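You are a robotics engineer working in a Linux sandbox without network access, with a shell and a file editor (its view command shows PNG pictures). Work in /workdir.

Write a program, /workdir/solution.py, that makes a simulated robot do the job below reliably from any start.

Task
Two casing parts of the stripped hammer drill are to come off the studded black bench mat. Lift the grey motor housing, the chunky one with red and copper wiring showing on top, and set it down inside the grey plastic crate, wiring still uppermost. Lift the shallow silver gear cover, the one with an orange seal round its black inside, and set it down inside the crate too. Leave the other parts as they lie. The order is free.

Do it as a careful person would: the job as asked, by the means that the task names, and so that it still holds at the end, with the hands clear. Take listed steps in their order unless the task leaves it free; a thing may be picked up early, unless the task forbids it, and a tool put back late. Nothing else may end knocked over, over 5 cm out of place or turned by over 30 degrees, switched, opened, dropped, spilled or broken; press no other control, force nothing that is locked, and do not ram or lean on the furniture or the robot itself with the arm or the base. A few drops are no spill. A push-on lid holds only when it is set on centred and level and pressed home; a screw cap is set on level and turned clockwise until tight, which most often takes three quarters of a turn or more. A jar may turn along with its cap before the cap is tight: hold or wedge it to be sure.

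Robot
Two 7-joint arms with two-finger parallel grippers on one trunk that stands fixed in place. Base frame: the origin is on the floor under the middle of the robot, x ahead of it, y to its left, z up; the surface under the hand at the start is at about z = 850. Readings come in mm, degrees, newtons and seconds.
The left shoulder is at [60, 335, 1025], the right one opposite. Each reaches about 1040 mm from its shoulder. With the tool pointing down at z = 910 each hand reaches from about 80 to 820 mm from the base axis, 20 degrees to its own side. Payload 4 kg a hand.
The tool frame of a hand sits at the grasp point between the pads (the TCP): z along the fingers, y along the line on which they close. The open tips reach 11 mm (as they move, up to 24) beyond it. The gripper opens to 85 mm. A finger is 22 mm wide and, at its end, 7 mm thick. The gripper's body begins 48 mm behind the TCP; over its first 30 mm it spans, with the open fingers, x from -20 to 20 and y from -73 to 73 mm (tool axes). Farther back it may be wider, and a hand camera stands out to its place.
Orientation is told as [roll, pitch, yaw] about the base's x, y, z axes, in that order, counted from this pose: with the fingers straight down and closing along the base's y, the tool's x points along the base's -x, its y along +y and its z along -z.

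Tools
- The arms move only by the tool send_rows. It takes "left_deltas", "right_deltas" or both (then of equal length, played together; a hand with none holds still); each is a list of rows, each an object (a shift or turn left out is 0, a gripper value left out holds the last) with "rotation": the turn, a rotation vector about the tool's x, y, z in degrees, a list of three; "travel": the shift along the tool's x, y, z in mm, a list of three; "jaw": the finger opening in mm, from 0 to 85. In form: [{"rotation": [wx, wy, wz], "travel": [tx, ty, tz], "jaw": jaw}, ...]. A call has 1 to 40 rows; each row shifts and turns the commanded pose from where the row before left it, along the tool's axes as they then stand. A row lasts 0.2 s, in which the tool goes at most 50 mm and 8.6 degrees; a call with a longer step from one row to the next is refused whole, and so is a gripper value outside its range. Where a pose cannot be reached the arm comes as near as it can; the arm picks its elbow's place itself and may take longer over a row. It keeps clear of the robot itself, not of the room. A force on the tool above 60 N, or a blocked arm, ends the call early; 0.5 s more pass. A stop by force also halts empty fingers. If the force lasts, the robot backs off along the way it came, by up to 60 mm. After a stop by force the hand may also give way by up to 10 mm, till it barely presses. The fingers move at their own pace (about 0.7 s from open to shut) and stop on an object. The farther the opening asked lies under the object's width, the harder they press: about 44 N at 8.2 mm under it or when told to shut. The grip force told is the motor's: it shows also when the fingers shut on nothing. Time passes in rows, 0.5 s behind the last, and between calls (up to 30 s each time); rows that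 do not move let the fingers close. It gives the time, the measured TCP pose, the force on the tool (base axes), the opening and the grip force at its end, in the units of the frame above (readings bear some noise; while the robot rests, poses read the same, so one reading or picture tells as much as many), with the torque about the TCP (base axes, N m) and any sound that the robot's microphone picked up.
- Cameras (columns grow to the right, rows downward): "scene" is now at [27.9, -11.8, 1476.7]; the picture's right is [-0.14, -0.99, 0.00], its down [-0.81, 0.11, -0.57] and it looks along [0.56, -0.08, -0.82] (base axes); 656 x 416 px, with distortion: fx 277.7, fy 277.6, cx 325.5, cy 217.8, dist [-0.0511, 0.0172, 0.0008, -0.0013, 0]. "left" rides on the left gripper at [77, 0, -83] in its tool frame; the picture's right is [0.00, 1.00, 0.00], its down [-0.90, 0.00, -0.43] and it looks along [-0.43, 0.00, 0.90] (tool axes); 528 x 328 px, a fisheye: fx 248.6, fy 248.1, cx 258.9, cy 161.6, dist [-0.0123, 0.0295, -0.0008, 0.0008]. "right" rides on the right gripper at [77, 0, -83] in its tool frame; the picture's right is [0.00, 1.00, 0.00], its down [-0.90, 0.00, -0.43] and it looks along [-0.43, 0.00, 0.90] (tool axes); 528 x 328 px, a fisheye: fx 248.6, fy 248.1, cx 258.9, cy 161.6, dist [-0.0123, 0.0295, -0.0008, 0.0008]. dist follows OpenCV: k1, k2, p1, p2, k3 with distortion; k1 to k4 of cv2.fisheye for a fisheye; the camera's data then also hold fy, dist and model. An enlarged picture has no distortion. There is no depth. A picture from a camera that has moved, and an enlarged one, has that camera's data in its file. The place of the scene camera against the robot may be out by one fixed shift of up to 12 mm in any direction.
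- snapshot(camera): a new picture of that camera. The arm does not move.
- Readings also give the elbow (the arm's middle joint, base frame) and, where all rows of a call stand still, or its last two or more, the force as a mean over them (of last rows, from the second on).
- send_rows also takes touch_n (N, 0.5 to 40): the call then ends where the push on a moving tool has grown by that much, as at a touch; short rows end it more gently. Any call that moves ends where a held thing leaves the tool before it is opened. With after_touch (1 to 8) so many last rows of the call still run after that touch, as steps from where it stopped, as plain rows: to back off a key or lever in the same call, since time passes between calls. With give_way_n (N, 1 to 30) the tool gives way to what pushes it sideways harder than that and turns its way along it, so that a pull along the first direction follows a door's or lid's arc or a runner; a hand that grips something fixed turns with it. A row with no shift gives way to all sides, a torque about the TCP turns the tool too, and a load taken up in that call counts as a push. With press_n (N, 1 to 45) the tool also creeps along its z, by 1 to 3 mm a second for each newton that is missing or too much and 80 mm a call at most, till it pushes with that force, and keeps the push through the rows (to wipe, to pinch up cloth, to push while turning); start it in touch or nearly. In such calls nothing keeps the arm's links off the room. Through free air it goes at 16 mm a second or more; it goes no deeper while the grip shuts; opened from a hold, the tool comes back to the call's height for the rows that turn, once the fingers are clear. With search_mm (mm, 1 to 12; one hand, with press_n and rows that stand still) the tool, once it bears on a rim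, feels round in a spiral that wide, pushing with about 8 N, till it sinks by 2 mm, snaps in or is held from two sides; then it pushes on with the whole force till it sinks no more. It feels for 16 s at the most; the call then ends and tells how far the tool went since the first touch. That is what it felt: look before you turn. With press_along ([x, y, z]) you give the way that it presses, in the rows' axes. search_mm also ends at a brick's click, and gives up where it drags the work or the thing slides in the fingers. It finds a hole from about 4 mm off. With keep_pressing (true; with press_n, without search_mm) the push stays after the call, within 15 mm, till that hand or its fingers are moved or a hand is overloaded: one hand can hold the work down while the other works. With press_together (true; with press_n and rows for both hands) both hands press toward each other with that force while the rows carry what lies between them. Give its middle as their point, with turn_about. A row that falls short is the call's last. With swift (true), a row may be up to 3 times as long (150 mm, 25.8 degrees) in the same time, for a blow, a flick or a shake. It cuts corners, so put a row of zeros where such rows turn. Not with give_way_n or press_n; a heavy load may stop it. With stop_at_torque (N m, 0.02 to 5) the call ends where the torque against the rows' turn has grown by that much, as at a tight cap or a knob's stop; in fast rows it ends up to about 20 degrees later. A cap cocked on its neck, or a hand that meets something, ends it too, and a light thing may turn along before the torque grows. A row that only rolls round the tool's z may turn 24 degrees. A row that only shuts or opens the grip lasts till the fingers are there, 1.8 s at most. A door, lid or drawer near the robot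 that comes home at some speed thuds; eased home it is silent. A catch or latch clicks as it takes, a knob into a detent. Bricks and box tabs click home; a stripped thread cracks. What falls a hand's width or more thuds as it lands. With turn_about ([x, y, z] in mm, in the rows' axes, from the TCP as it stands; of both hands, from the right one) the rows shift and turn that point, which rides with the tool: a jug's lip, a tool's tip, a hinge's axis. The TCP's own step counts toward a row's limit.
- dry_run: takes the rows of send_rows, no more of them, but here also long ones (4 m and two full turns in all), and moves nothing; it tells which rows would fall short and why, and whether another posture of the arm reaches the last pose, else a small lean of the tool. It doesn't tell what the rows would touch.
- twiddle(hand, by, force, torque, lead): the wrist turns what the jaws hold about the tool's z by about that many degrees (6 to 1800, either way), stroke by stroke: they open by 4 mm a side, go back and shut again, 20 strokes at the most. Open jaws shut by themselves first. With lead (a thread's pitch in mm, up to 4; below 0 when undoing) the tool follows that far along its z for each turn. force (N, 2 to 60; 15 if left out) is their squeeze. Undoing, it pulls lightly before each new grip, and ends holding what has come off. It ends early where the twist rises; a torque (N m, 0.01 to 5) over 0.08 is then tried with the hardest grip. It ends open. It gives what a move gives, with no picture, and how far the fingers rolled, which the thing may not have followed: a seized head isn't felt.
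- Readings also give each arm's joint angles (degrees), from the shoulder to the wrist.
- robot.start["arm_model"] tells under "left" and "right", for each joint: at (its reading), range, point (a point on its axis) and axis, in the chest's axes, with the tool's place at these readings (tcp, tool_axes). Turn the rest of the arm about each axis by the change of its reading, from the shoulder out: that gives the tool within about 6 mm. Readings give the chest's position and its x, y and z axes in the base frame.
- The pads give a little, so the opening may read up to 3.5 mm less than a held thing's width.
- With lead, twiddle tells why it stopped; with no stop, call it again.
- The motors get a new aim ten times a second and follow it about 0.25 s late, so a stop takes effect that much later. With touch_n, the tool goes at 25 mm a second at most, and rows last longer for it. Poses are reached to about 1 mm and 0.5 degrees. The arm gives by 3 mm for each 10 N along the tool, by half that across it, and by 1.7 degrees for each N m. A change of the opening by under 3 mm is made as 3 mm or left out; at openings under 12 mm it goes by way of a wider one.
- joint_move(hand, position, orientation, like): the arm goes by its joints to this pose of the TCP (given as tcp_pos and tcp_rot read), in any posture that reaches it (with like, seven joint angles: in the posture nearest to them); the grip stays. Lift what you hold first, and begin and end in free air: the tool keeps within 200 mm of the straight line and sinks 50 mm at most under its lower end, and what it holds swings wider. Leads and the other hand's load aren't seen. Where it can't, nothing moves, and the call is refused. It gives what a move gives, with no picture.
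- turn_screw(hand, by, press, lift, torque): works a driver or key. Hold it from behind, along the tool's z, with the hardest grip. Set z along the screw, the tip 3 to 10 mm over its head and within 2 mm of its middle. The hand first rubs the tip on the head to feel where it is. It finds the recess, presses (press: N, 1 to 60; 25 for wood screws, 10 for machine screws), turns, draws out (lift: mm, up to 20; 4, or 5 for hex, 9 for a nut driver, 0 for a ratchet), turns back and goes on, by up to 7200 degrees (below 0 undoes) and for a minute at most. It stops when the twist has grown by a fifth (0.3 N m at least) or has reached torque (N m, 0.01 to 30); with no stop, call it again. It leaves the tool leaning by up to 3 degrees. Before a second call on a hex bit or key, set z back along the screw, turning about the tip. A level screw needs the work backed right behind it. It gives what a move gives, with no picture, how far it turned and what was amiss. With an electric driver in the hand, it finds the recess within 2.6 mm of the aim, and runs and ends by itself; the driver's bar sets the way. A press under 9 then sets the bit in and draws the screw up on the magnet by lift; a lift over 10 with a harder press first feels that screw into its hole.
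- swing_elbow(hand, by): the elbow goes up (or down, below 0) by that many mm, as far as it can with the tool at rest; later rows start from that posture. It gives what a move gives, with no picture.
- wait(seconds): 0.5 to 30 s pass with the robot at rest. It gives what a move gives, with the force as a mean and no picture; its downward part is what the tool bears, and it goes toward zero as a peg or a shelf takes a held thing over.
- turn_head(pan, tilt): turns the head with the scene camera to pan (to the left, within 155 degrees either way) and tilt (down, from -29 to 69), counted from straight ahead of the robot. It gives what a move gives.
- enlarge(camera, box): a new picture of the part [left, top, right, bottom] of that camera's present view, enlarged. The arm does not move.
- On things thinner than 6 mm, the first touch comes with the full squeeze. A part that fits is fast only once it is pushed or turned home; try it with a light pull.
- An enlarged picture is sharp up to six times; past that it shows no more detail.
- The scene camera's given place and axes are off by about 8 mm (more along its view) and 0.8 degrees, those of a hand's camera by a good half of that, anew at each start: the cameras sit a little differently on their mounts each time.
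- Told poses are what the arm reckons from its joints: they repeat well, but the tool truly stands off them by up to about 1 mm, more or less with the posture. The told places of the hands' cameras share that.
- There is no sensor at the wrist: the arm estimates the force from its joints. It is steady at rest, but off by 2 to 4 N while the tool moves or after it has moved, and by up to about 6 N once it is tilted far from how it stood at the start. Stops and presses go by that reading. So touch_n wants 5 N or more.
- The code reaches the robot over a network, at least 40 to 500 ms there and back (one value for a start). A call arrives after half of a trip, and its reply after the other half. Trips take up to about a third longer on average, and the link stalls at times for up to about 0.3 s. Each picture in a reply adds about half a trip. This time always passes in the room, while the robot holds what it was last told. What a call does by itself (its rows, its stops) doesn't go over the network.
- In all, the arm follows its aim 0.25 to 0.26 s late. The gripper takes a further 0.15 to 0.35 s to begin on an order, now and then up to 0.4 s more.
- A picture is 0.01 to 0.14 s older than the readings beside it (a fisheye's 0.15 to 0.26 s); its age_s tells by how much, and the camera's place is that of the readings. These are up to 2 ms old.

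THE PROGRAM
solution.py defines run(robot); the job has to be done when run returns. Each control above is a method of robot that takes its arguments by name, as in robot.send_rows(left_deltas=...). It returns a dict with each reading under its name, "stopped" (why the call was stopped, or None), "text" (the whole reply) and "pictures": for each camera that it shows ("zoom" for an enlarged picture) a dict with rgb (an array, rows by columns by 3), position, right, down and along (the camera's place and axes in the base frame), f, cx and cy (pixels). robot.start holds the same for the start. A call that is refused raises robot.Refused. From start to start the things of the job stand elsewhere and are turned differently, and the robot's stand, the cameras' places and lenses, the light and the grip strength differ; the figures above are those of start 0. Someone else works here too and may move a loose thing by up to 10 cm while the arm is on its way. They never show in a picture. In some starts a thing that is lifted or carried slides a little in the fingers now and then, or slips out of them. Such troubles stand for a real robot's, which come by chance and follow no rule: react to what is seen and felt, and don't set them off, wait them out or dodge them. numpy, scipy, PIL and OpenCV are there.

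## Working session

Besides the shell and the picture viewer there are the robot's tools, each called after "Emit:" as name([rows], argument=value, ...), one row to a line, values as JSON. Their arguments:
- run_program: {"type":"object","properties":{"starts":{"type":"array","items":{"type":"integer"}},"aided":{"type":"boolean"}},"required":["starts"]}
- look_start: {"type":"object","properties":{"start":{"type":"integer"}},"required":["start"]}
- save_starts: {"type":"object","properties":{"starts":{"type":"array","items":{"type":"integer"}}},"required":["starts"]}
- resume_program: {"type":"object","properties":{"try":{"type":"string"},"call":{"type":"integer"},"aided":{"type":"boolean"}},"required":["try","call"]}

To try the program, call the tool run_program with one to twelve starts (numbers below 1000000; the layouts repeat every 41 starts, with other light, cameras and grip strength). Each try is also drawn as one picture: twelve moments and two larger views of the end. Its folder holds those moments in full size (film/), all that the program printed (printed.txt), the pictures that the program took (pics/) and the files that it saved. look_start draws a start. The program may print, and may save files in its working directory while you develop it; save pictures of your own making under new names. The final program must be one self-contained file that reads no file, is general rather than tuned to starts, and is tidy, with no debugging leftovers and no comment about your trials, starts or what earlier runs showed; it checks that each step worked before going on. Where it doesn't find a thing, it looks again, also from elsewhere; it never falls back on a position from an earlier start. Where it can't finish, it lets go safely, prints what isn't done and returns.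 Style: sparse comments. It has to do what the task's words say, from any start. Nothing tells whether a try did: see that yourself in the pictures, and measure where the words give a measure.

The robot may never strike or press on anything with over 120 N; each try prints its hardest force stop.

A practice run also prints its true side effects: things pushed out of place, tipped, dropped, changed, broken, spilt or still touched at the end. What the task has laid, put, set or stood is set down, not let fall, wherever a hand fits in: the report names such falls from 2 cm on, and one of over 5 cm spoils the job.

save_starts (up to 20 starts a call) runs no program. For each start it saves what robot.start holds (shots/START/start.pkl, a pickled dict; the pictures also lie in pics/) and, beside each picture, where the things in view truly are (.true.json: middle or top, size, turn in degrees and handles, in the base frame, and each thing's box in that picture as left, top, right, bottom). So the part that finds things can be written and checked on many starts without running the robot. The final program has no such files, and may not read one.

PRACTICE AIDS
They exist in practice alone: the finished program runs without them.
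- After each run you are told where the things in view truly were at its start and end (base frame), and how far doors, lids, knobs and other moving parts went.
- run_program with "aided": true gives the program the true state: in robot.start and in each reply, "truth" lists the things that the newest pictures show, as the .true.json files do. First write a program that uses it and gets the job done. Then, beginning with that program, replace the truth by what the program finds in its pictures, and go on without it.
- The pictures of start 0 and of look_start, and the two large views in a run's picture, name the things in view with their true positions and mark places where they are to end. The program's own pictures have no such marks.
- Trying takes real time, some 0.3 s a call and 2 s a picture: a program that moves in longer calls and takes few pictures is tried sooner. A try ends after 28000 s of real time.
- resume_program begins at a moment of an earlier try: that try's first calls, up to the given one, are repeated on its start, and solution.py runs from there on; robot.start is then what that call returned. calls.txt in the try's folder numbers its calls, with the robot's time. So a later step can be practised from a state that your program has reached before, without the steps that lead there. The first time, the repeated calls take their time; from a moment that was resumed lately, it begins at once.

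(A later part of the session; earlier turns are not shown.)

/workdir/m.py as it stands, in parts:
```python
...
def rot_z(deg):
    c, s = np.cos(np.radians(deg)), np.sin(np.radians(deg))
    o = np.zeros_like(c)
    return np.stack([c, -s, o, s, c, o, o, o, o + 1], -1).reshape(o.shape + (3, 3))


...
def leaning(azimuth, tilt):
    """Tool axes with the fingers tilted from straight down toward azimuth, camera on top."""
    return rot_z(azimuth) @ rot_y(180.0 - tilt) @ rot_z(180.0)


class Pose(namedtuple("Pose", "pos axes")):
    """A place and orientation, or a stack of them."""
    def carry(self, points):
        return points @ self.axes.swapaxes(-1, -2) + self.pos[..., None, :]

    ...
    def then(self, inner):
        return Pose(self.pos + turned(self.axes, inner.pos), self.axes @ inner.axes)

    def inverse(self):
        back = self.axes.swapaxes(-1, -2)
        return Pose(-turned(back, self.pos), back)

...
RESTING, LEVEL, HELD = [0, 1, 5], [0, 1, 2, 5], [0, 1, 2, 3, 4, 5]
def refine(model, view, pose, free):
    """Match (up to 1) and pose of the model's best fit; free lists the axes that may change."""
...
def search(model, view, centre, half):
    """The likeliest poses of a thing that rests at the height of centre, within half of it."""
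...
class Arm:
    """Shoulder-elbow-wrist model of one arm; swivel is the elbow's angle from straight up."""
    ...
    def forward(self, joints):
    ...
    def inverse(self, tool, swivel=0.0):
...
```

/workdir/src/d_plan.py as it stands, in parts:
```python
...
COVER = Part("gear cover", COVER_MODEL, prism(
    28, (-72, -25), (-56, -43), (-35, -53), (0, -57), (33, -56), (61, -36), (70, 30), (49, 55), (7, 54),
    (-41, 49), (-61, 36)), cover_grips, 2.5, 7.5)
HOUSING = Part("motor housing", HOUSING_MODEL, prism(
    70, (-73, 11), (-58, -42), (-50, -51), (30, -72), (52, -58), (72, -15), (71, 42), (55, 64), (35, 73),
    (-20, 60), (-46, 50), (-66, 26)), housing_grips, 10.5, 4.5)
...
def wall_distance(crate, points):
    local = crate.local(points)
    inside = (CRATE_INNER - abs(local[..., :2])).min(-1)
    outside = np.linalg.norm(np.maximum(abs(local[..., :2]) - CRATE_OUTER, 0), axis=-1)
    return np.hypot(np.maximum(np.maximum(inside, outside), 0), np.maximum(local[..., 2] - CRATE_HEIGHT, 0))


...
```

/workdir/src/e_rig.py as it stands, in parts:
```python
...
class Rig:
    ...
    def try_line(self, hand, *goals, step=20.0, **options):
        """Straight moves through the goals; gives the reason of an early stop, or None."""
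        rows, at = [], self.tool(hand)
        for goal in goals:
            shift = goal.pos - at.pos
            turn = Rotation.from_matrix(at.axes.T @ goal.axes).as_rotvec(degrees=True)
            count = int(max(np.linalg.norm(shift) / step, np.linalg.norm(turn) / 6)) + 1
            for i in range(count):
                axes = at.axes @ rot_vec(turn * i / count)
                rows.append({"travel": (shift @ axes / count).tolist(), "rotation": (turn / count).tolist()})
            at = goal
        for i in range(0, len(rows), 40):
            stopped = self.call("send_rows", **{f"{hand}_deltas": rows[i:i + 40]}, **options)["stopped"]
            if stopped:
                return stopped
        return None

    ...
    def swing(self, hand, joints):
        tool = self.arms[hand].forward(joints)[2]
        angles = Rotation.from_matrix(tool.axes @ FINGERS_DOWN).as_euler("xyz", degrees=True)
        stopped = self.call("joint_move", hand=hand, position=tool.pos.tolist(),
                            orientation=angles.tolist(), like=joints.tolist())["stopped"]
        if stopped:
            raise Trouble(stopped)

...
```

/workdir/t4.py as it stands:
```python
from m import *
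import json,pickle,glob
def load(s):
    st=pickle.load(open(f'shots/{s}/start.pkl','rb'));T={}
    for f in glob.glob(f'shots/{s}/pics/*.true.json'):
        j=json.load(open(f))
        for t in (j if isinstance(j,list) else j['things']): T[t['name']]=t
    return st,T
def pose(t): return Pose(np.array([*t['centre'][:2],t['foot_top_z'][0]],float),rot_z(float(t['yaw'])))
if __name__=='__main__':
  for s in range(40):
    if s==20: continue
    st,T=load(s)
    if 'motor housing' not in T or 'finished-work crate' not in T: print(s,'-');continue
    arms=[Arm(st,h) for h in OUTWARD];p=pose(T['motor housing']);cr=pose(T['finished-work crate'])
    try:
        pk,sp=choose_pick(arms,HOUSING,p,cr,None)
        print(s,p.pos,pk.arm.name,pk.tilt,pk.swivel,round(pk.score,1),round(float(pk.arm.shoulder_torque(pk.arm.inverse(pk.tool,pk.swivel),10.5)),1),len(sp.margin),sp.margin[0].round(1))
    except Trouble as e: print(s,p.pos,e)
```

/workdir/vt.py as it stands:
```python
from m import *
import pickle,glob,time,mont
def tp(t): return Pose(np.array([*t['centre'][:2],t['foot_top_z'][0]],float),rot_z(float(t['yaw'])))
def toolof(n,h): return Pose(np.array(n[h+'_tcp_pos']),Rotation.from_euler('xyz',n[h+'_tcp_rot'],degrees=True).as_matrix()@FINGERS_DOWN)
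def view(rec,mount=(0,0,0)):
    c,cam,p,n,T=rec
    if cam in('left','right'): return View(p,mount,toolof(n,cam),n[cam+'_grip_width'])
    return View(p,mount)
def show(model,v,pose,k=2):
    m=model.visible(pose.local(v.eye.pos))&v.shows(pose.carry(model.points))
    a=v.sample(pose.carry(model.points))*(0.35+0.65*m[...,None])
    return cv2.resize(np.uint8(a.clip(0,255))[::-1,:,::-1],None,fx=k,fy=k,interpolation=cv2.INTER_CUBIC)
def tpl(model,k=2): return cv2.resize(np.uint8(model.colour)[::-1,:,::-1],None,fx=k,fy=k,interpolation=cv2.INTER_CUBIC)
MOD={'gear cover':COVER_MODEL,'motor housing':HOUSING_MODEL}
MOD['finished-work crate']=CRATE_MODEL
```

Emit:
run_program(starts=[0,2,8,13,24], aided=true)

```text
start 0: the program ran to its end; ended at 427 s after 180 calls; force stops 0; side effects: none; picture: runs/026_start0/film.png
truly, at the start (base frame, mm): motor housing middle [822.0, 186.0, 894.0], turned -90.0 degrees; parts crate top [390.0, -330.0, 862.0], turned -90.0 degrees; gear cover middle [849.0, -136.0, 865.0], turned -120.0 degrees; finished-work crate middle [390.0, -330.0, 935.0], turned -90.0 degrees; hammer cord middle [580.0, 426.0, 862.0]; small digital scale tare button middle [389.0, 635.0, 759.0], slid to -0.0 (shut 0.0, open 2.0); cord clamp middle [654.0, 380.0, 853.0], turned -90.0 degrees; small digital scale middle [475.0, 690.0, 749.0], turned -90.0 degrees; hammer plug middle [537.0, 265.0, 866.0], turned -60.0 degrees; oval bearing flange middle [739.0, 359.0, 856.0], turned -90.0 degrees; wired suppressor middle [765.0, 395.0, 857.0], turned -90.0 degrees; hammer rear handle middle [828.0, 484.0, 879.0], turned -90.0 degrees; long hex bolt middle [718.0, 283.0, 856.0], turned -116.0 degrees; hammer trigger middle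 [843.0, 443.0, 883.0], slid to -0.0 (shut 0.0, open 5.0); rubber grommet middle [794.0, 364.0, 857.0], turned -62.0 degrees; hammer gear case middle [620.0, 6.0, 894.0], turned -67.0 degrees
truly, at the end (base frame, mm): motor housing middle [408.0, -258.0, 906.0], turned -85.0 degrees; parts crate top [390.0, -330.0, 862.0], turned -90.0 degrees; gear cover middle [353.0, -421.0, 877.0], turned -171.0 degrees; scorched armature middle [320.0, -850.0, 871.0], turned -90.0 degrees; new armature middle [395.0, -850.0, 871.0], turned -90.0 degrees; grease brush middle [245.0, -870.0, 858.0], turned -90.0 degrees; face gear middle [405.0, -660.0, 857.0], turned -90.0 degrees; ball bearing started in its seat middle [525.0, -700.0, 872.0], slid to 0.0 (shut 0.0, open 6.0); motor end shield middle [525.0, -700.0, 860.0], turned -90.0 degrees; fuse test key middle [521.0, -906.0, 880.0], slid to -0.0 (shut 0.0, open 2.0)
truly, parts that move: small digital scale tare button slides from 0 (shut) to 2 (open) mm: -0 at the start, -0 to -0 on the way, -0 at the end; hammer trigger slides from 0 (shut) to 5 (open) mm: -0 at the start, -0 to -0 on the way, -0 at the end; crank gear in the case turns from 0 (shut) to 360 (open) degrees: -0 at the start, -0 to -0 on the way, -0 at the end; ball bearing started in its seat slides from 0 (shut) to 6 (open) mm: 0 at the start, 0 to 0 on the way, 0 at the end; fuse test key slides from 0 (shut) to 2 (open) mm: -0 at the start, -0 to -0 on the way, -0 at the end; press ram slides from 0 (shut) to 32 (open) mm: 0 at the start, 0 to 0 on the way, 0 at the end; hammer armature turns from 0 (shut) to 360 (open) degrees: -0 at the start, -0 to -0 on the way, -0 at the end; bit case lid turns from 0 (shut) to 170 (open) degrees: -0 at the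 start, -0 to -0 on the way, -0 at the end
gear cover: stopped in row 8 (right hand): the held thing left the tool; the commanded pose is now the measured one
motor housing: stopped in row 7 (right hand): the held thing left the tool; the commanded pose is now the measured one
motor housing: stopped in row 6 (right hand): the held thing left the tool; the commanded pose is now the measured one
The gear cover and the motor housing stand in the crate.

start 2: the program ran to its end; ended at 249 s after 102 calls; force stops 0; side effects: none; picture: runs/026_start2/film.png
truly, at the start (base frame, mm): motor housing middle [772.0, 236.0, 894.0], turned -90.0 degrees; parts crate top [409.0, -325.0, 862.0], turned 178.0 degrees; gear cover middle [778.0, -46.0, 865.0], turned -90.0 degrees; hammer cord middle [530.0, 476.0, 862.0]; finished-work crate middle [409.0, -325.0, 935.0], turned 178.0 degrees; cord clamp middle [604.0, 430.0, 853.0], turned -90.0 degrees; hammer plug middle [487.0, 315.0, 866.0], turned -60.0 degrees; small digital scale tare button middle [339.0, 685.0, 759.0], slid to -0.0 (shut 0.0, open 2.0); 27 mm case screw middle [652.0, 395.0, 854.0], turned 81.0 degrees; small digital scale middle [425.0, 740.0, 749.0], turned -90.0 degrees; oval bearing flange middle [689.0, 409.0, 856.0], turned -90.0 degrees; wired suppressor middle [715.0, 445.0, 857.0], turned -90.0 degrees; hammer rear handle middle [778.0, 534.0, 879.0], turned -90.0 degrees; long hex bolt middle [668.0, 333.0, 856.0], turned -116.0 degrees; hammer trigger middle [793.0, 493.0, 883.0], slid to -0.0 (shut 0.0, open 5.0); rubber grommet middle [744.0, 414.0, 857.0], turned -62.0 degrees
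truly, at the end (base frame, mm): motor housing middle [486.0, -297.0, 906.0], turned -82.0 degrees; parts crate top [409.0, -325.0, 862.0], turned 178.0 degrees; gear cover middle [322.0, -325.0, 877.0], turned -111.0 degrees; scorched armature middle [270.0, -800.0, 871.0], turned -90.0 degrees; new armature middle [345.0, -800.0, 871.0], turned -90.0 degrees; grease brush middle [195.0, -820.0, 858.0], turned -90.0 degrees; face gear middle [355.0, -610.0, 857.0], turned -90.0 degrees; fuse test key middle [471.0, -856.0, 880.0], slid to -0.0 (shut 0.0, open 2.0); ball bearing started in its seat middle [475.0, -650.0, 872.0], slid to 0.0 (shut 0.0, open 6.0); motor end shield middle [475.0, -650.0, 860.0], turned -90.0 degrees; press ram middle [640.0, -570.0, 1042.0], slid to 0.0 (shut 0.0, open 32.0); cartridge fuse middle [460.0, -939.0, 855.0], turned -90.0 degrees; press lever middle [707.0, -620.0, 1176.0], turned to -0.0 degrees (shut 0.0, open 140.0)
truly, parts that move: small digital scale tare button slides from 0 (shut) to 2 (open) mm: -0 at the start, -0 to -0 on the way, -0 at the end; hammer trigger slides from 0 (shut) to 5 (open) mm: -0 at the start, -0 to -0 on the way, -0 at the end; press ram slides from 0 (shut) to 32 (open) mm: 0 at the start, 0 to 0 on the way, 0 at the end; fuse test key slides from 0 (shut) to 2 (open) mm: -0 at the start, -0 to -0 on the way, -0 at the end; ball bearing started in its seat slides from 0 (shut) to 6 (open) mm: 0 at the start, 0 to 0 on the way, 0 at the end; press lever turns from 0 (shut) to 140 (open) degrees: -0 at the start, -0 to -0 on the way, -0 at the end; bit case lid turns from 0 (shut) to 170 (open) degrees: -0 at the start, -0 to -0 on the way, -0 at the end; crank gear in the case turns from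 0 (shut) to 360 (open) degrees: -0 at the start, -0 to -0 on the way, -0 at the end
The gear cover and the motor housing stand in the crate.

start 8: the program ran to its end; ended at 457 s after 206 calls; force stops 0; side effects: none; picture: runs/026_start8/film.png
truly, at the start (base frame, mm): motor housing middle [872.0, 236.0, 894.0], turned -90.0 degrees; parts crate top [376.0, -302.0, 862.0], turned 92.0 degrees; gear cover middle [928.0, -97.0, 865.0], turned 70.0 degrees; finished-work crate middle [376.0, -302.0, 935.0], turned 92.0 degrees; hammer cord middle [630.0, 476.0, 862.0]; small digital scale tare button middle [439.0, 685.0, 759.0], slid to -0.0 (shut 0.0, open 2.0); small digital scale middle [525.0, 740.0, 749.0], turned -90.0 degrees; face gear middle [455.0, -610.0, 857.0], turned -90.0 degrees; press ram middle [740.0, -570.0, 1042.0], slid to 0.0 (shut 0.0, open 32.0); cord clamp middle [704.0, 430.0, 853.0], turned -90.0 degrees; hammer plug middle [587.0, 315.0, 866.0], turned -60.0 degrees; ball bearing started in its seat middle [575.0, -650.0, 872.0], slid to 0.0 (shut 0.0, open 6.0); motor end shield middle [575.0, -650.0, 860.0], turned -90.0 degrees; 22 mm case screw middle [758.0, 435.0, 854.0], turned -22.0 degrees; 24 mm case screw middle [758.0, 418.0, 854.0], turned -143.0 degrees; 27 mm case screw middle [752.0, 395.0, 854.0], turned 81.0 degrees
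truly, at the end (base frame, mm): motor housing middle [346.0, -216.0, 906.0], turned -157.0 degrees; parts crate top [376.0, -302.0, 862.0], turned 92.0 degrees; gear cover middle [352.0, -394.0, 877.0], turned -168.0 degrees; scorched armature middle [370.0, -800.0, 871.0], turned -90.0 degrees; grease brush middle [295.0, -820.0, 858.0], turned -90.0 degrees; new armature middle [445.0, -800.0, 871.0], turned -90.0 degrees; face gear middle [455.0, -610.0, 857.0], turned -90.0 degrees
truly, parts that move: small digital scale tare button slides from 0 (shut) to 2 (open) mm: -0 at the start, -0 to -0 on the way, -0 at the end; press ram slides from 0 (shut) to 32 (open) mm: 0 at the start, 0 to 0 on the way, 0 at the end; ball bearing started in its seat slides from 0 (shut) to 6 (open) mm: 0 at the start, 0 to 0 on the way, 0 at the end; crank gear in the case turns from 0 (shut) to 360 (open) degrees: -0 at the start, -0 to -0 on the way, -0 at the end; bit case lid turns from 0 (shut) to 170 (open) degrees: -0 at the start, -0 to -0 on the way, -0 at the end; hammer armature turns from 0 (shut) to 360 (open) degrees: -0 at the start, -0 to -0 on the way, -0 at the end; press lever turns from 0 (shut) to 140 (open) degrees: -0 at the start, -0 to -0 on the way, -0 at the end; sander switch slides from 0 (shut) to 7 (open) mm: 0 at the start, 0 to 0 on the way, 0 at the end
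gear cover: stopped in row 8 (right hand): the arm was blocked (upper arm on something outside); the commanded pose is now the measured one
gear cover: stopped in row 7 (right hand): the arm was blocked (upper arm on something outside); the commanded pose is now the measured one
gear cover: stopped in row 1 (right hand): the arm was blocked (upper arm on something outside); the commanded pose is now the measured one
gear cover: stopped in row 1 (right hand): the arm was blocked (upper arm on something outside); the commanded pose is now the measured one
gear cover: the gear cover would not turn
The gear cover and the motor housing stand in the crate.

start 13: the program ran to its end; ended at 858 s after 229 calls; force stops 0; side effects: motor housing tipped; gear cover tipped; motor housing was dropped, not set down; gear cover was dropped, not set down; gear cover was let fall 18 cm into its place; picture: runs/026_start13/film.png
truly, at the start (base frame, mm): motor housing middle [872.0, 136.0, 894.0], turned -90.0 degrees; parts crate top [366.0, -290.0, 862.0], turned 88.0 degrees; gear cover middle [921.0, -174.0, 865.0], turned 86.0 degrees; finished-work crate middle [366.0, -290.0, 935.0], turned 88.0 degrees; small digital scale tare button middle [439.0, 585.0, 759.0], slid to -0.0 (shut 0.0, open 2.0); hammer cord middle [630.0, 376.0, 862.0]; hammer gear case middle [670.0, -44.0, 894.0], turned -67.0 degrees; crank gear in the case middle [614.0, 56.0, 917.0], turned to -0.0 degrees (shut 0.0, open 360.0); small digital scale middle [525.0, 640.0, 749.0], turned -90.0 degrees
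truly, at the end (base frame, mm): motor housing middle [352.0, 60.0, 892.0], turned -112.0 degrees; parts crate top [366.0, -290.0, 862.0], turned 88.0 degrees; gear cover middle [339.0, -340.0, 876.0], turned 155.0 degrees; scorched armature middle [370.0, -900.0, 871.0], turned -90.0 degrees; grease brush middle [295.0, -920.0, 858.0], turned -90.0 degrees; face gear middle [455.0, -710.0, 857.0], turned -90.0 degrees; new armature middle [445.0, -900.0, 871.0], turned -90.0 degrees; ball bearing started in its seat middle [575.0, -750.0, 872.0], slid to 0.0 (shut 0.0, open 6.0)
truly, parts that move: small digital scale tare button slides from 0 (shut) to 2 (open) mm: -0 at the start, -0 to -0 on the way, -0 at the end; crank gear in the case turns from 0 (shut) to 360 (open) degrees: -0 at the start, -0 to -0 on the way, -0 at the end; ball bearing started in its seat slides from 0 (shut) to 6 (open) mm: 0 at the start, 0 to 0 on the way, 0 at the end; hammer armature turns from 0 (shut) to 360 (open) degrees: -0 at the start, -0 to -0 on the way, -0 at the end; bit case lid turns from 0 (shut) to 170 (open) degrees: -0 at the start, -0 to -0 on the way, -0 at the end; press ram slides from 0 (shut) to 32 (open) mm: 0 at the start, 0 to 0 on the way, 0 at the end; press lever turns from 0 (shut) to 140 (open) degrees: -0 at the start, -0 to -0 on the way, -0 at the end; sander switch slides from 0 (shut) to 7 (open) mm: 0 at the start, 0 to 0 on the way, 0 at the end
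gear cover: stopped (right hand): the held thing left the tool; the commanded pose is now the measured one
the gear cover is nowhere to be seen upright
motor housing: stopped in row 6 (left hand): the held thing left the tool; the commanded pose is now the measured one
motor housing: stopped (left hand): the held thing left the tool; the commanded pose is now the measured one
motor housing: the motor housing is out of reach
motor housing: the motor housing is out of reach
motor housing: the motor housing is out of reach
motor housing: the motor housing is out of reach
motor housing: the motor housing is out of reach
motor housing: the motor housing is out of reach
motor housing: the motor housing is out of reach
motor housing: the motor housing is out of reach
motor housing: the motor housing is out of reach
the gear cover is nowhere to be seen upright
the motor housing is nowhere to be seen upright
Not done: the gear cover was not seen standing in the crate.
Not done: the motor housing was not seen standing in the crate.

start 24: the program ran to its end; ended at 364 s after 135 calls; force stops 0; side effects: none; picture: runs/026_start24/film.png
truly, at the start (base frame, mm): motor housing middle [872.0, 186.0, 894.0], turned -90.0 degrees; parts crate top [513.0, -391.0, 862.0], turned 15.0 degrees; gear cover middle [954.0, -136.0, 865.0], turned -97.0 degrees; hammer cord middle [630.0, 426.0, 862.0]; finished-work crate middle [513.0, -391.0, 935.0], turned 15.0 degrees; small digital scale tare button middle [439.0, 635.0, 759.0], slid to -0.0 (shut 0.0, open 2.0); small digital scale middle [525.0, 690.0, 749.0], turned -90.0 degrees; cord clamp middle [704.0, 380.0, 853.0], turned -90.0 degrees; hammer plug middle [587.0, 265.0, 866.0], turned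 -60.0 degrees; 27 mm case screw middle [752.0, 345.0, 854.0], turned 81.0 degrees; oval bearing flange middle [789.0, 359.0, 856.0], turned -90.0 degrees; wired suppressor middle [815.0, 395.0, 857.0], turned -90.0 degrees; glued pad of job cards middle [480.0, 870.0, 744.0], turned -90.0 degrees; long hex bolt middle [768.0, 283.0, 856.0], turned -116.0 degrees
truly, at the end (base frame, mm): motor housing middle [445.0, -370.0, 906.0], turned -97.0 degrees; parts crate top [513.0, -391.0, 862.0], turned 15.0 degrees; gear cover middle [606.0, -403.0, 877.0], turned -65.0 degrees; scorched armature middle [370.0, -850.0, 871.0], turned -90.0 degrees; grease brush middle [295.0, -870.0, 858.0], turned -90.0 degrees; new armature middle [445.0, -850.0, 871.0], turned -90.0 degrees; face gear middle [455.0, -660.0, 857.0], turned -90.0 degrees
truly, parts that move: small digital scale tare button slides from 0 (shut) to 2 (open) mm: -0 at the start, -0 to -0 on the way, -0 at the end; press ram slides from 0 (shut) to 32 (open) mm: 0 at the start, 0 to 0 on the way, 0 at the end; press lever turns from 0 (shut) to 140 (open) degrees: -0 at the start, -0 to -0 on the way, -0 at the end; crank gear in the case turns from 0 (shut) to 360 (open) degrees: -0 at the start, -0 to -0 on the way, -0 at the end; hammer armature turns from 0 (shut) to 360 (open) degrees: -0 at the start, -0 to -0 on the way, -0 at the end; bit case lid turns from 0 (shut) to 170 (open) degrees: -0 at the start, -0 to -0 on the way, -0 at the end; ball bearing started in its seat slides from 0 (shut) to 6 (open) mm: 0 at the start, 0 to 0 on the way, 0 at the end; sander switch slides from 0 (shut) to 7 (open) mm: 0 at the start, 0 to 0 on the way, 0 at the end
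The gear cover and the motor housing stand in the crate.
```

```bash
cd /workdir; cat > lg.py <<'E'
import sys,re
# compact log: lg.py run t0 t1 [mode]
d,t0,t1=sys.argv[1],float(sys.argv[2]),float(sys.argv[3]);mode=sys.argv[4] if len(sys.argv)>4 else ''
t=0
for l in open(f'runs/{d}/log.txt'):
    m=re.match(r'([\d.]+) ',l)
    if m: t=float(m[1])
    if not t0<=t<=t1: continue
    l=l.rstrip()
    if ' pic ' in l:
        if 'p' not in mode: continue
        l=re.sub(r", \('finis.*",'',l)
    if l.startswith('   rest'): continue
    if 's' in mode and not re.search(r'choose|check_hold|held|stopped|REFUSED|spot_',l): continue
    if 'q' not in mode: l=re.sub(r'q \[.*?\]','',l)
    l=l.replace('send_rows','rows').replace('joint_move','jm').replace('the force on the tool changed by as much as was asked','TOUCH').replace(', ',',')
    l=re.sub(r'(\d{2,})\.\d(?=[,\]])',r'\1',l);l=re.sub(r'\((left|right) hand\)','',l);l=re.sub(r'; the( comm.*?)?(?=\[|$)','',l)
    print(l[:175])
E
python lg.py 026_start13 60 330 p
```

```text
62.9 rows right [843,-201,990] [-25,23,126] F [0.2,0.3,0.5] w 27.2 0.1 
62.9 pic 4 right [('motor',[872,136,894],-90,0),('gear ',[921,-174,865],86,0)
   saw gear  [0.68] ([917,-173,849],85.9) ('err',[-3.6,0.3,-0.2],-0.1)
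66.0 rows right [843,-202,991] [-0.2,34,176] F [-0.6,-0.1,-0.4] w 27.2 0.0 
66.0 pic 5 right [('motor',[872,136,894],-90,0),('gear ',[921,-174,865],86,0)
   saw gear  [0.72] ([918,-173,850],85.7) ('err',[-2.9,0.4,0.1],-0.3)
   calibrate {'right': [-0.2,-1.9,-0.5]}
66.0 pic 6 right [('motor',[872,136,894],-90,0),('gear ',[921,-174,865],86,0)
   saw gear  [0.73] ([919,-175,849],85.7) ('err',[-1.5,-1.6,-0.2],-0.3)
70.2 rows right [898,-203,919] [-0.3,34,176] F [-1.1,-0.4,0.3] w 27.2 0.2 
70.2 pic 7 right [('motor',[872,136,894],-90,0),('gear ',[921,-174,865],86,0)
   saw gear  [0.74] ([920,-176,850],86.1) ('err',[-0.9,-2.1,0.3],0.1)
72.2 rows right [897,-205,914] [0.1,34,177] F [-1.1,-0.8,-0.6] w 27.2 0.1 
75.9 rows right [898,-205,892] [0.1,34,177] F [0.0,-0.3,2.7] w 27.2 0.0  stopped in row 15 : TOUCH
76.9 rows right [897,-205,894] [0.1,33,177] F [0.1,-0.4,0.5] w 27.2 0.1 
78.4 rows right [898,-206,898] [0.0,34,176] F [-0.2,0.3,2.4] w 6.1 20.2 
79.7 rows right [897,-206,894] [0.0,33,176] F [-0.7,-0.1,1.3] w 18.0 0.0 
81.4 rows right [897,-205,974] [0.0,33,176] F [0.6,-0.9,-0.7] w 18.0 0.0 
81.4 pic 8 right [('motor',[872,136,894],-90,0),('gear ',[912,-176,865],104,0)
   saw gear  [0.75] ([911,-177,850],103.9) ('err',[-0.7,-1.4,0.1],-0.1)
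   spot_in_crate ([361,-369,905],-106,12,29.2)
   choose_pick ('right',236,'skew',0,'tilt',36,'sw',0.0,0.2)
86.2 jm right [850,-189,989] [0.1,36,160] F [0.3,-0.6,-1.4] w 18.0 0.1 
87.3 rows right [850,-189,989] [0.1,35,160] F [0.4,0.5,-1.0] w 22.1 0.0 
87.3 pic 9 right [('motor',[872,136,894],-90,0),('gear ',[912,-176,865],104,0)
   saw gear  [0.72] ([910,-177,849],103.4) ('err',[-1.4,-1.4,-0.5],-0.6)
90.5 rows right [896,-206,920] [0.0,36,159] F [0.7,0.1,1.1] w 22.1 0.0 
90.5 pic 10 right [('motor',[872,136,894],-90,0),('gear ',[912,-176,865],104,0)
   saw gear  [0.77] ([911,-178,850],103.9) ('err',[-1.0,-2.4,0.1],-0.1)
92.4 rows right [897,-207,915] [0.2,35,160] F [-1.2,0.0,0.3] w 22.1 0.0 
96.2 rows right [898,-207,892] [-0.1,36,160] F [-1.0,-1.4,0.8] w 22.1 0.0  stopped in row 16 : TOUCH
97.1 rows right [897,-207,892] [-0.3,36,159] F [0.6,0.3,2.9] w 22.1 0.6 
98.4 rows right [897,-205,893] [-0.8,36,159] F [0.7,1.5,2.9] w 6.1 19.8 
98.4 pic 11 right [('motor',[872,136,894],-90,0),('gear ',[911,-177,865],104,0)
   saw gear  [0.72] ([910,-179,849],103.7) ('err',[-0.8,-2.4,-0.7],-0.3)
   spot_in_crate ([364,-370,905],-105,12,29.2)
   spot_on_mat ([445,51,893],17,-12,42.4)
104.7 rows right [885,-210,1011] [0.0,35,159] F [-0.3,0.9,-3.1] w 5.1 19.2 
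104.7 pic 12 right [('motor',[872,136,894],-90,0),('gear ',[900,-184,978],102,9)
   held 0.55 [894,-188,973] tilt 11.2
   check_hold -5.5
110.4 jm right [441,-339,1106] [-1.5,35,85] F [-1.3,0.4,-0.5] w 0.0 15.7  stopped : the held thing left the tool
112.4 rows right [442,-338,1105] [-1.4,35,85] F [-0.6,0.1,-1.1] w 22.1 0.0 
112.4 pic 13 right [('motor',[872,136,894],-90,0),('gear ',[339,-340,876],155,178)
   saw gear  [0.24,0.18,0.18,0.19,0.18,0.19,0.15] None None
123.5 jm right [555,-273,1114] [0.2,42,140] F [-1.3,0.5,-0.6] w 22.1 0.2 
128.2 jm right [658,-170,1120] [0.0,49,-165] F [-1.5,-1.0,0.6] w 22.1 0.0 
128.2 pic 14 right [('motor',[872,136,894],-90,0),('gear ',[339,-340,876],155,178)
   saw gear  [0.24,0.3,0.18,0.15,0.2,0.23] None None
140.1 jm right [551,14,1120] [0.2,45,-144] F [1.0,-1.7,0.5] w 22.1 0.1 
140.1 pic 15 right [('motor',[872,136,894],-90,0),('gear ',[339,-340,876],155,178)
   saw gear  [0.29,0.21,0.33,0.28,0.17,0.29] None None
152.3 jm right [363,-25,1194] [0.1,20,-135] F [0.5,-0.9,-0.4] w 22.1 0.1 
152.3 pic 16 right [('motor',[872,136,894],-90,0),('gear ',[339,-340,876],155,178)
   saw gear  [0.19,0.25,0.21,0.25,0.19,0.27] None None
165.6 jm right [619,-330,1144] [0.1,44,-179] F [-0.1,0.2,-0.6] w 22.1 0.0 
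165.6 pic 17 right [('motor',[872,136,894],-90,0),('gear ',[339,-340,876],155,178)
   saw gear  [0.21,0.23,0.22,0.25,0.15,0.24] None None
177.8 jm right [494,-213,1224] [0.0,15,-165] F [-1.1,-0.1,-0.5] w 22.1 0.1 
182.2 jm right [285,-754,1214] [-0.2,15,118] F [0.4,0.2,-0.4] w 22.1 0.0 
186.4 jm left [494,213,1225] [0.2,14,165] F [0.1,-1.3,-1.3] w 85.3 0.1 
190.9 jm left [658,169,1119] [0.0,50,165] F [0.5,-4.8,-1.9] w 85.3 0.1 
190.9 pic 18 left [('motor',[872,136,894],-90,0),('gear ',[339,-340,876],155,178)
   saw gear  [0.27,0.33,0.25,0.26,0.27,0.27] None None
201.4 jm left [550,-14,1120] [0.2,45,145] F [-0.3,-3.7,-0.8] w 85.3 0.0 
201.4 pic 19 left [('motor',[872,136,894],-90,0),('gear ',[339,-340,876],155,178)
   saw gear  [0.26,0.24,0.16,0.29,0.28,0.23] None None
213.6 jm left [363,26,1195] [0.1,20,135] F [-0.3,-2.3,-1.5] w 85.3 0.0 
213.6 pic 20 left [('motor',[872,136,894],-90,0),('gear ',[339,-340,876],155,178)
   saw gear  [0.21,0.23,0.23,0.23,0.24,0.28] None None
225.1 jm left [619,330,1145] [0.2,45,179] F [-1.3,-4.3,-1.5] w 85.3 0.0 
225.1 pic 21 left [('motor',[872,136,894],-90,0),('gear ',[339,-340,876],155,178)
   saw gear  [0.33,0.24,0.18,0.29,0.2,0.26] None None
236.4 jm left [494,213,1225] [0.0,14,164] F [0.6,-1.8,-1.8] w 85.3 0.1 
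240.7 jm left [284,754,1215] [0.0,14,-117] F [-0.1,-1.8,-1.9] w 85.3 0.0 
244.9 jm right [494,-212,1225] [0.0,15,-164] F [0.7,-1.8,-0.6] w 22.1 0.0 
246.8 jm right [383,-287,1220] [0.0,20,-172] F [0.5,-0.2,0.5] w 22.1 0.2 
246.8 pic 22 right [('motor',[872,136,894],-90,0),('gear ',[339,-340,876],155,178)
   saw gear  [0.28,0.3,0.37,0.34,0.33,0.2] None None
256.2 jm right [494,-213,1225] [0.1,14,-164] F [-1.4,-0.6,0.0] w 22.1 0.0 
260.5 jm right [284,-753,1214] [-0.2,14,118] F [0.5,1.1,-0.9] w 22.1 0.0 
264.8 jm left [494,213,1224] [-0.1,15,165] F [-0.1,-1.8,-1.0] w 85.3 0.1 
269.2 jm left [658,169,1119] [-0.3,50,164] F [-0.7,-4.5,-0.9] w 85.3 0.0 
269.2 pic 23 left [('motor',[872,136,894],-90,0),('gear ',[339,-340,876],155,178)
   saw motor [0.52,0.28,0.1,0.24,0.23,0.23] ([871,133,847],-90.2) ('err',[-0.9,-2.2,-2.7],-0.2)
   spot_in_crate ([406,-365,954],-56,50,17.7)
   choose_pick ('left',np.float64(75.6),'skew',0,'tilt',54,'sw',60,-31.2)
280.2 jm left [805,157,1018] [0.1,53,165] F [-1.2,-4.8,-0.6] w 85.3 0.0 
281.5 rows left [805,157,1018] [0.1,53,165] F [-1.3,-4.9,-0.6] w 60.5 0.1 
283.8 rows left [804,157,1019] [44,35,-135] F [-1.3,-5.8,-1.9] w 60.5 0.0 
283.8 pic 24 left [('motor',[872,136,894],-90,0),('gear ',[339,-340,876],155,178)
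   saw motor [0.58] ([870,133,847],-89.6) ('err',[-1.3,-2.7,-3.0],0.4)
288.4 rows left [805,157,1019] [-44,34,105] F [-1.5,-4.9,-1.7] w 60.5 0.0 
288.4 pic 25 left [('motor',[872,136,894],-90,0),('gear ',[339,-340,876],155,178)
   saw motor [0.51] ([871,134,849],-89.7) ('err',[-0.4,-1.9,-0.8],0.3)
291.4 rows left [805,159,1018] [0.8,53,166] F [-0.9,-5.0,-1.7] w 60.5 0.0 
291.4 pic 26 left [('motor',[872,136,894],-90,0),('gear ',[339,-340,876],155,178)
   saw motor [0.58] ([870,133,848],-90.1) ('err',[-1.3,-2.7,-1.6],-0.1)
   calibrate {'right': [-0.2,-1.9,-0.5],'left': [1.4,0.4,-2.3]}
291.4 pic 27 left [('motor',[872,136,894],-90,0),('gear ',[339,-340,876],155,178)
   saw motor [0.58] ([869,133,849],-90.1) ('err',[-2.7,-2.8,-0.2],-0.1)
295.2 rows left [869,138,968] [-0.3,54,164] F [-1.4,-4.6,-0.4] w 60.5 0.0 
295.2 pic 28 left [('motor',[872,136,894],-90,0),('gear ',[339,-340,876],155,178)
   saw motor [0.59] ([868,133,851],-90.3) ('err',[-3.1,-2.8,1.5],-0.3)
296.8 rows left [870,140,963] [-0.3,53,164] F [-1.4,-4.0,-1.1] w 60.5 0.0 
300.7 rows left [870,140,940] [-0.1,54,165] F [-0.3,-4.2,0.4] w 60.5 0.3  stopped in row 16 : TOUCH
301.6 rows left [869,140,940] [-0.1,54,165] F [1.4,-4.8,2.8] w 60.5 0.0 
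302.9 rows left [868,141,941] [-0.3,54,164] F [-0.7,-3.6,4.3] w 52.4 20.9 
302.9 pic 29 left [('motor',[872,136,894],-90,0),('gear ',[339,-340,876],155,178)
   saw motor [0.57] ([869,133,850],-90.1) ('err',[-2.4,-2.3,0.1],-0.1)
   spot_in_crate ([406,-364,954],-57,50,17.7)
   spot_on_mat ([447,84,942],-85,0.0,42.4)
306.7 rows left [868,140,998] [0.1,54,165] F [-0.7,-4.6,-0.9] w 42.5 0.0  stopped in row 6 : the held thing left the tool
308.4 rows left [868,140,998] [0.1,53,165] F [-0.5,-4.7,-0.6] w 52.4 0.1 
310.5 rows left [868,141,1038] [0.1,54,165] F [-0.4,-4.6,-0.8] w 52.4 0.0 
310.5 pic 30 left [('motor',[883,132,894],-86,0),('gear ',[339,-340,876],155,178)
   saw motor [0.61] ([880,129,850],-86.6) ('err',[-2.7,-2.7,-0.0],-0.6)
   spot_in_crate ([406,-365,954],-56,50,17.7)
   choose_pick ('left',np.float64(75.6),'skew',0,'tilt',54,'sw',-60,-35.7)
318.8 jm left [864,139,1196] [0.2,53,166] F [-1.5,-4.9,-2.7] w 52.4 0.1 
319.9 jm left [851,141,1194] [0.2,53,166] F [-1.2,-4.6,-2.2] w 52.4 0.0 
320.9 jm left [838,144,1192] [0.2,53,167] F [0.3,-4.3,-1.7] w 52.4 0.2 
322.0 jm left [825,147,1191] [0.2,53,168] F [0.8,-4.3,-1.7] w 52.4 0.1 
328.1 jm left [813,149,1018] [-0.3,53,168] F [-0.4,-4.8,-1.5] w 52.4 0.1 
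329.2 rows left [813,149,1018] [-0.3,53,168] F [-0.5,-4.9,-1.5] w 60.5 0.1 
329.2 pic 31 left [('motor',[883,132,894],-86,0),('gear ',[339,-340,876],155,178)
   saw motor [0.59] ([880,129,849],-86.5) ('err',[-2.5,-2.1,-0.2],-0.5)
```

```bash
cd /workdir; python lg.py 026_start13 104 111 q;  python lg.py 026_start13 329 400 pq | cut -c1-150
```

```text
104.7 rows right [885,-210,1011] [0.0,35,159] F [-0.3,0.9,-3.1] w 5.1 19.2 q [15,61,-1,22,22,68,-39]
   held 0.55 [894,-188,973] tilt 11.2
   check_hold -5.5
110.4 jm right [441,-339,1106] [-1.5,35,85] F [-1.3,0.4,-0.5] w 0.0 15.7 q [51,18,38,88,23,89,-111] stopped : the held thing left the tool
329.2 rows left [813,149,1018] [-0.3,53,168] F [-0.5,-4.9,-1.5] w 60.5 0.1 q [51,56,76,85,-100,43,61]
329.2 pic 31 left [('motor',[883,132,894],-86,0),('gear ',[339,-340,876],155,178)
   saw motor [0.59] ([880,129,849],-86.5) ('err',[-2.5,-2.1,-0.2],-0.5)
332.4 rows left [880,136,969] [0.5,54,169] F [-1.2,-4.8,-1.1] w 60.5 0.1 q [44,65,71,71,-102,41,54]
332.4 pic 32 left [('motor',[883,132,894],-86,0),('gear ',[339,-340,876],155,178)
   saw motor [0.58] ([880,130,850],-86.6) ('err',[-2.7,-2.0,0.8],-0.6)
334.0 rows left [881,137,962] [-0.3,54,168] F [-1.5,-5.2,-1.5] w 60.5 0.0 q [43,65,71,72,-103,41,56]
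337.8 rows left [881,136,940] [-0.4,54,168] F [-0.7,-3.9,-0.1] w 60.9 0.1 q [43,66,69,73,-105,39,58] stopped in row 16 : TOUCH
338.9 rows left [880,136,940] [0.2,54,169] F [1.3,-5.2,1.8] w 60.5 0.0 q [43,66,69,73,-106,39,59]
340.9 rows left [879,138,941] [0.0,54,168] F [-0.6,-4.8,2.7] w 52.4 20.6 q [43,66,69,73,-106,39,60]
340.9 pic 33 left [('motor',[883,132,894],-86,0),('gear ',[339,-340,876],155,178)
   saw motor [0.58] ([880,130,850],-86.3) ('err',[-2.1,-2.0,0.0],-0.3)
   spot_in_crate ([406,-364,954],-57,50,17.7)
   spot_on_mat ([448,84,942],-85,0.0,42.4)
345.6 rows left [880,138,1055] [0.4,53,169] F [0.1,-5.1,-13] w 52.0 19.9 q [43,60,76,65,-90,47,43]
345.6 pic 34 left [('motor',[893,130,1006],-83,15),('gear ',[339,-340,876],155,178)
   held 0.6 [901,127,962] tilt 14.0
   check_hold 0.9
350.8 jm left [725,90,1101] [-0.1,53,144] F [-0.8,-3.5,-13] w 51.7 19.4 q [29,26,26,88,-69,34,74]
353.6 jm left [584,73,1097] [-0.2,54,119] F [-1.1,-4.6,-13] w 51.7 19.6 q [5,17,-1,101,-66,46,97]
355.9 jm left [447,83,1052] [-0.3,54,94] F [-1.2,-4.2,-11] w 51.7 19.1 q [-2,16,-1,112,-62,65,121]
355.9 pic 35 left [('motor',[444,70,1002],-156,14),('gear ',[339,-340,876],155,178)
   held 0.59 [444,62,959] tilt 13.0
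   check_hold 1.7
358.8 rows left [447,83,980] [0.3,54,95] F [0.3,-3.7,-11] w 51.7 19.5 q [-3,24,-2,118,-68,59,134]
361.5 rows left [449,78,955] [-0.3,54,94] F [-0.4,-3.7,-12] w 51.7 18.5 q [-3,28,-4,119,-72,57,140] stopped in row 10 : TOUCH
364.1 rows left [449,79,954] [-0.2,55,94] F [-1.4,-3.2,-0.9] w 60.5 0.0 q [-3,28,-4,119,-72,57,141]
365.4 rows left [448,79,995] [-0.2,55,94] F [-0.9,-2.9,-0.2] w 60.5 0.1 q [-3,23,-3,117,-68,60,132]
365.4 pic 36 left [('motor',[445,61,894],-156,0),('gear ',[339,-340,876],155,178)
   saw motor [0.59] ([443,62,850],-155.9) ('err',[-1.5,1.6,0.8],0.1)
   spot_in_crate ([343,-209,955],-88,0.0,24.4)
   spot_in_crate ([343,-209,955],-88,0.0,24.4)
   choose_pick ('left',84,'skew',0,'tilt',10,'sw',0.0,22.0)
373.2 jm left [447,68,1053] [0.0,10,107] F [0.0,-1.8,-1.5] w 60.5 0.0 q [29,16,0,86,-7,70,45]
374.1 rows left [447,68,1053] [0.1,10,107] F [0.0,-1.8,-1.5] w 60.5 0.0 q [29,16,0,86,-7,70,45]
374.1 pic 37 left [('motor',[445,61,894],-156,0),('gear ',[339,-340,876],155,178)
   saw motor [0.6] ([443,60,851],-155.6) ('err',[-1.3,-0.3,1.5],0.4)
377.3 rows left [452,51,968] [0.1,10,108] F [-0.6,-0.8,-1.3] w 60.5 0.1 q [30,22,-1,95,-8,56,44]
377.3 pic 38 left [('motor',[445,61,894],-156,0),('gear ',[339,-340,876],155,178)
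   saw motor [0.58] ([444,61,851],-155.1) ('err',[-0.7,-0.0,1.3],0.9)
379.0 rows left [453,53,964] [-0.1,9.7,108] F [0.0,-0.4,-1.0] w 60.5 0.1 q [31,22,-1,95,-7,55,44]
382.6 rows left [453,52,941] [0.1,10,109] F [-0.7,-2.5,0.6] w 60.5 0.1 q [30,24,-1,97,-8,51,44] stopped in row 15 : TOUCH
383.5 rows left [453,52,941] [-0.1,10,109] F [0.3,-2.9,2.6] w 60.9 0.3 q [30,24,-1,98,-8,51,44]
385.7 rows left [452,52,942] [-0.5,9.8,108] F [-3.3,-2.2,3.7] w 52.7 20.2 q [31,24,-1,97,-7,51,44]
385.7 pic 39 left [('motor',[445,61,894],-156,0),('gear ',[339,-340,876],155,178)
   saw motor [0.58] ([443,60,851],-155.3) ('err',[-1.1,-0.4,1.8],0.7)
   spot_in_crate ([343,-209,955],-85,12,24.4)
   spot_on_mat ([451,76,943],-43,0.0,42.4)
391.6 rows left [454,53,1130] [-0.3,10,108] F [0.5,-2.2,-12] w 52.7 19.9 q [30,17,-2,72,-6,84,40]
391.6 pic 40 left [('motor',[450,55,1079],-157,15),('gear ',[339,-340,876],155,178)
   held 0.49 [452,44,1038] tilt 14.3
   check_hold -1.1
395.2 jm left [420,-79,1186] [-0.2,10,100] F [-0.2,-3.6,-1.3] w 18.7 2.7 q [44,28,-2,44,-4,99,32] stopped : the held thing left the tool['heard: thud'
396.6 rows left [420,-78,1185] [-0.1,10,101] F [-0.8,-2.4,-0.7] w 28.9 0.1 q [44,28,-2,44,-4,99,32]
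396.6 pic 41 left [('motor',[352,60,892],-112,153),('gear ',[339,-340,876],155,178)
   saw motor [0.07,0.35,0.13,0.11,0.13,0.12,0.12,0.07] None None
```

View /workdir/runs/026_start13/film.png

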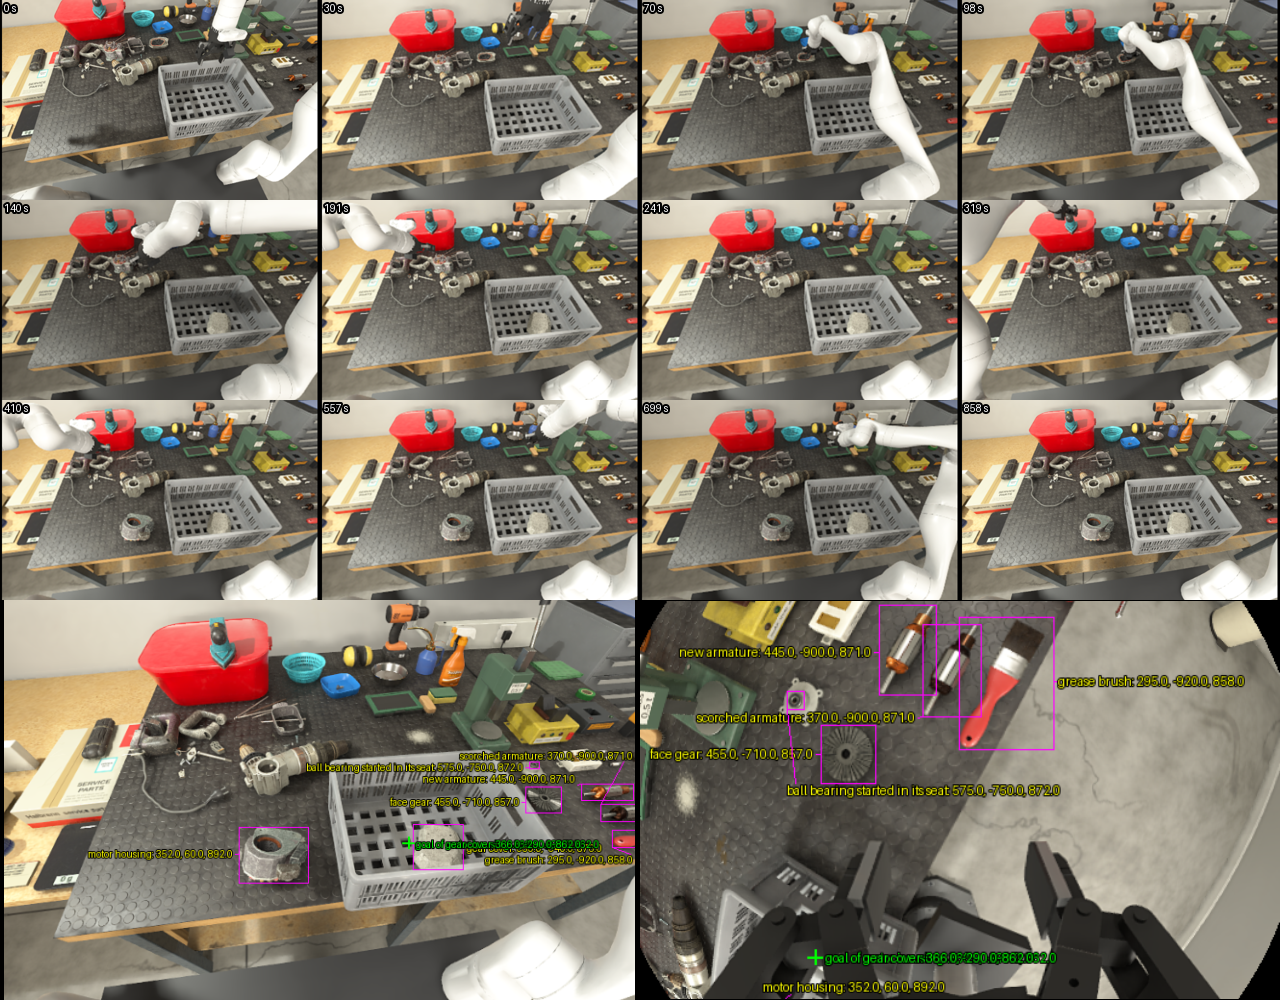

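```bash
cd /workdir; cat > t9.py <<'E'
from vt import *
from t4 import load,pose
st,T=load(13);cr=pose(T['finished-work crate'])
P=pickle.load(open('runs/026_start13/pics.pkl','rb'))
for h,i,part,n,q1,goal,sw in (('right',12,COVER,'gear cover',[51,18,38,88,23,89,-111],Pose(np.array([364,-370,1110.]),leaning(-105.,36.)),12.),('left',40,HOUSING,'motor housing',[44,28,-2,44,-4,99,32],None,0)):
    arm=Arm(st,h);now=P[i][3];q0=np.array(now[h+'_joint angles']);t0=toolof(now,h)
    qg=arm.inverse(goal,sw) if goal else np.array(q1,float)
    print(q0,qg.round(),((np.array(q1)-q0)/(qg-q0)).round(2))
    tr=P[i][4][n];print(tr)
    m,p=refine(part.model,view(P[i][:5],P[i][5][h]),Pose(np.array([*tr['centre'][:2],tr['centre'][2]-(15 if part is COVER else 44)]),rot_z(float(tr['yaw']))),HELD);print(m,p.pos,p.tilt)
    load_=t0.inverse().then(p).carry(part.hull)
    for t in np.linspace(0,1,11):
        tool=arm.forward(q0+t*(qg-q0))[2];c=tool.carry(load_)
        print(round(t,1),tool.pos.round(),round(180-tool.tilt,1),c[:,2].min().round(),wall_distance(cr,c).min().round())
E
python t9.py
```

```text
[ 15.3  61.2  -0.6  22.5  22.3  67.6 -39.1] [  57.   13.   44.   95.   23.   93. -119.] [0.86 0.89 0.86 0.91 1.43 0.83 0.9 ]
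{'name': 'gear cover', 'centre': [900.0, -184.0, 978.0], 'size': [141.0, 113.0, 31.0], 'yaw': 102.0, 'tilt': 9, 'foot_top_z': [949.0, 1007.0]}
0.5555148124694824 [ 893.93553935 -189.18617581  974.34958483] 12.772952787131256
0.0 [ 886. -212. 1011.] 35.7 959.0 309.0
0.1 [ 845. -202. 1025.] 34.6 972.0 272.0
0.2 [ 800. -202. 1041.] 34.3 986.0 235.0
0.3 [ 753. -210. 1058.] 34.6 1003.0 195.0
0.4 [ 704. -225. 1075.] 35.2 1020.0 150.0
0.5 [ 652. -245. 1091.] 35.8 1036.0 106.0
0.6 [ 598. -269. 1103.] 36.2 1050.0 73.0
0.7 [ 541. -294. 1112.] 36.3 1060.0 64.0
0.8 [ 483. -320. 1116.] 36.1 1065.0 56.0
0.9 [ 424. -346. 1115.] 35.9 1065.0 45.0
1.0 [ 364. -370. 1110.] 36.0 1058.0 55.0
[29.7 17.1 -1.6 71.5 -5.8 83.5 40.2] [44. 28. -2. 44. -4. 99. 32.] [1. 1. 1. 1. 1. 1. 1.]
{'name': 'motor housing', 'centre': [450.0, 55.0, 1079.0], 'size': [144.0, 144.0, 88.0], 'yaw': -157.0, 'tilt': 15, 'foot_top_z': [1017.0, 1141.0]}
0.4963817596435547 [ 452.84003668   44.03415268 1038.47780878] 14.613793923508359
0.0 [ 455.   55. 1130.] 10.1 1020.0 68.0
0.1 [ 455.   42. 1137.] 10.1 1027.0 62.0
0.2 [ 454.   28. 1143.] 10.1 1034.0 58.0
0.3 [ 453.   15. 1150.] 10.1 1040.0 58.0
0.4 [ 451.    2. 1156.] 10.1 1046.0 59.0
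0.5 [ 449.  -11. 1162.] 10.1 1052.0 61.0
0.6 [ 445.  -24. 1168.] 10.1 1058.0 67.0
0.7 [ 442.  -37. 1173.] 10.2 1063.0 68.0
0.8 [ 437.  -49. 1179.] 10.2 1069.0 67.0
0.9 [ 432.  -61. 1184.] 10.2 1074.0 69.0
1.0 [ 427.  -73. 1189.] 10.2 1079.0 73.0
```

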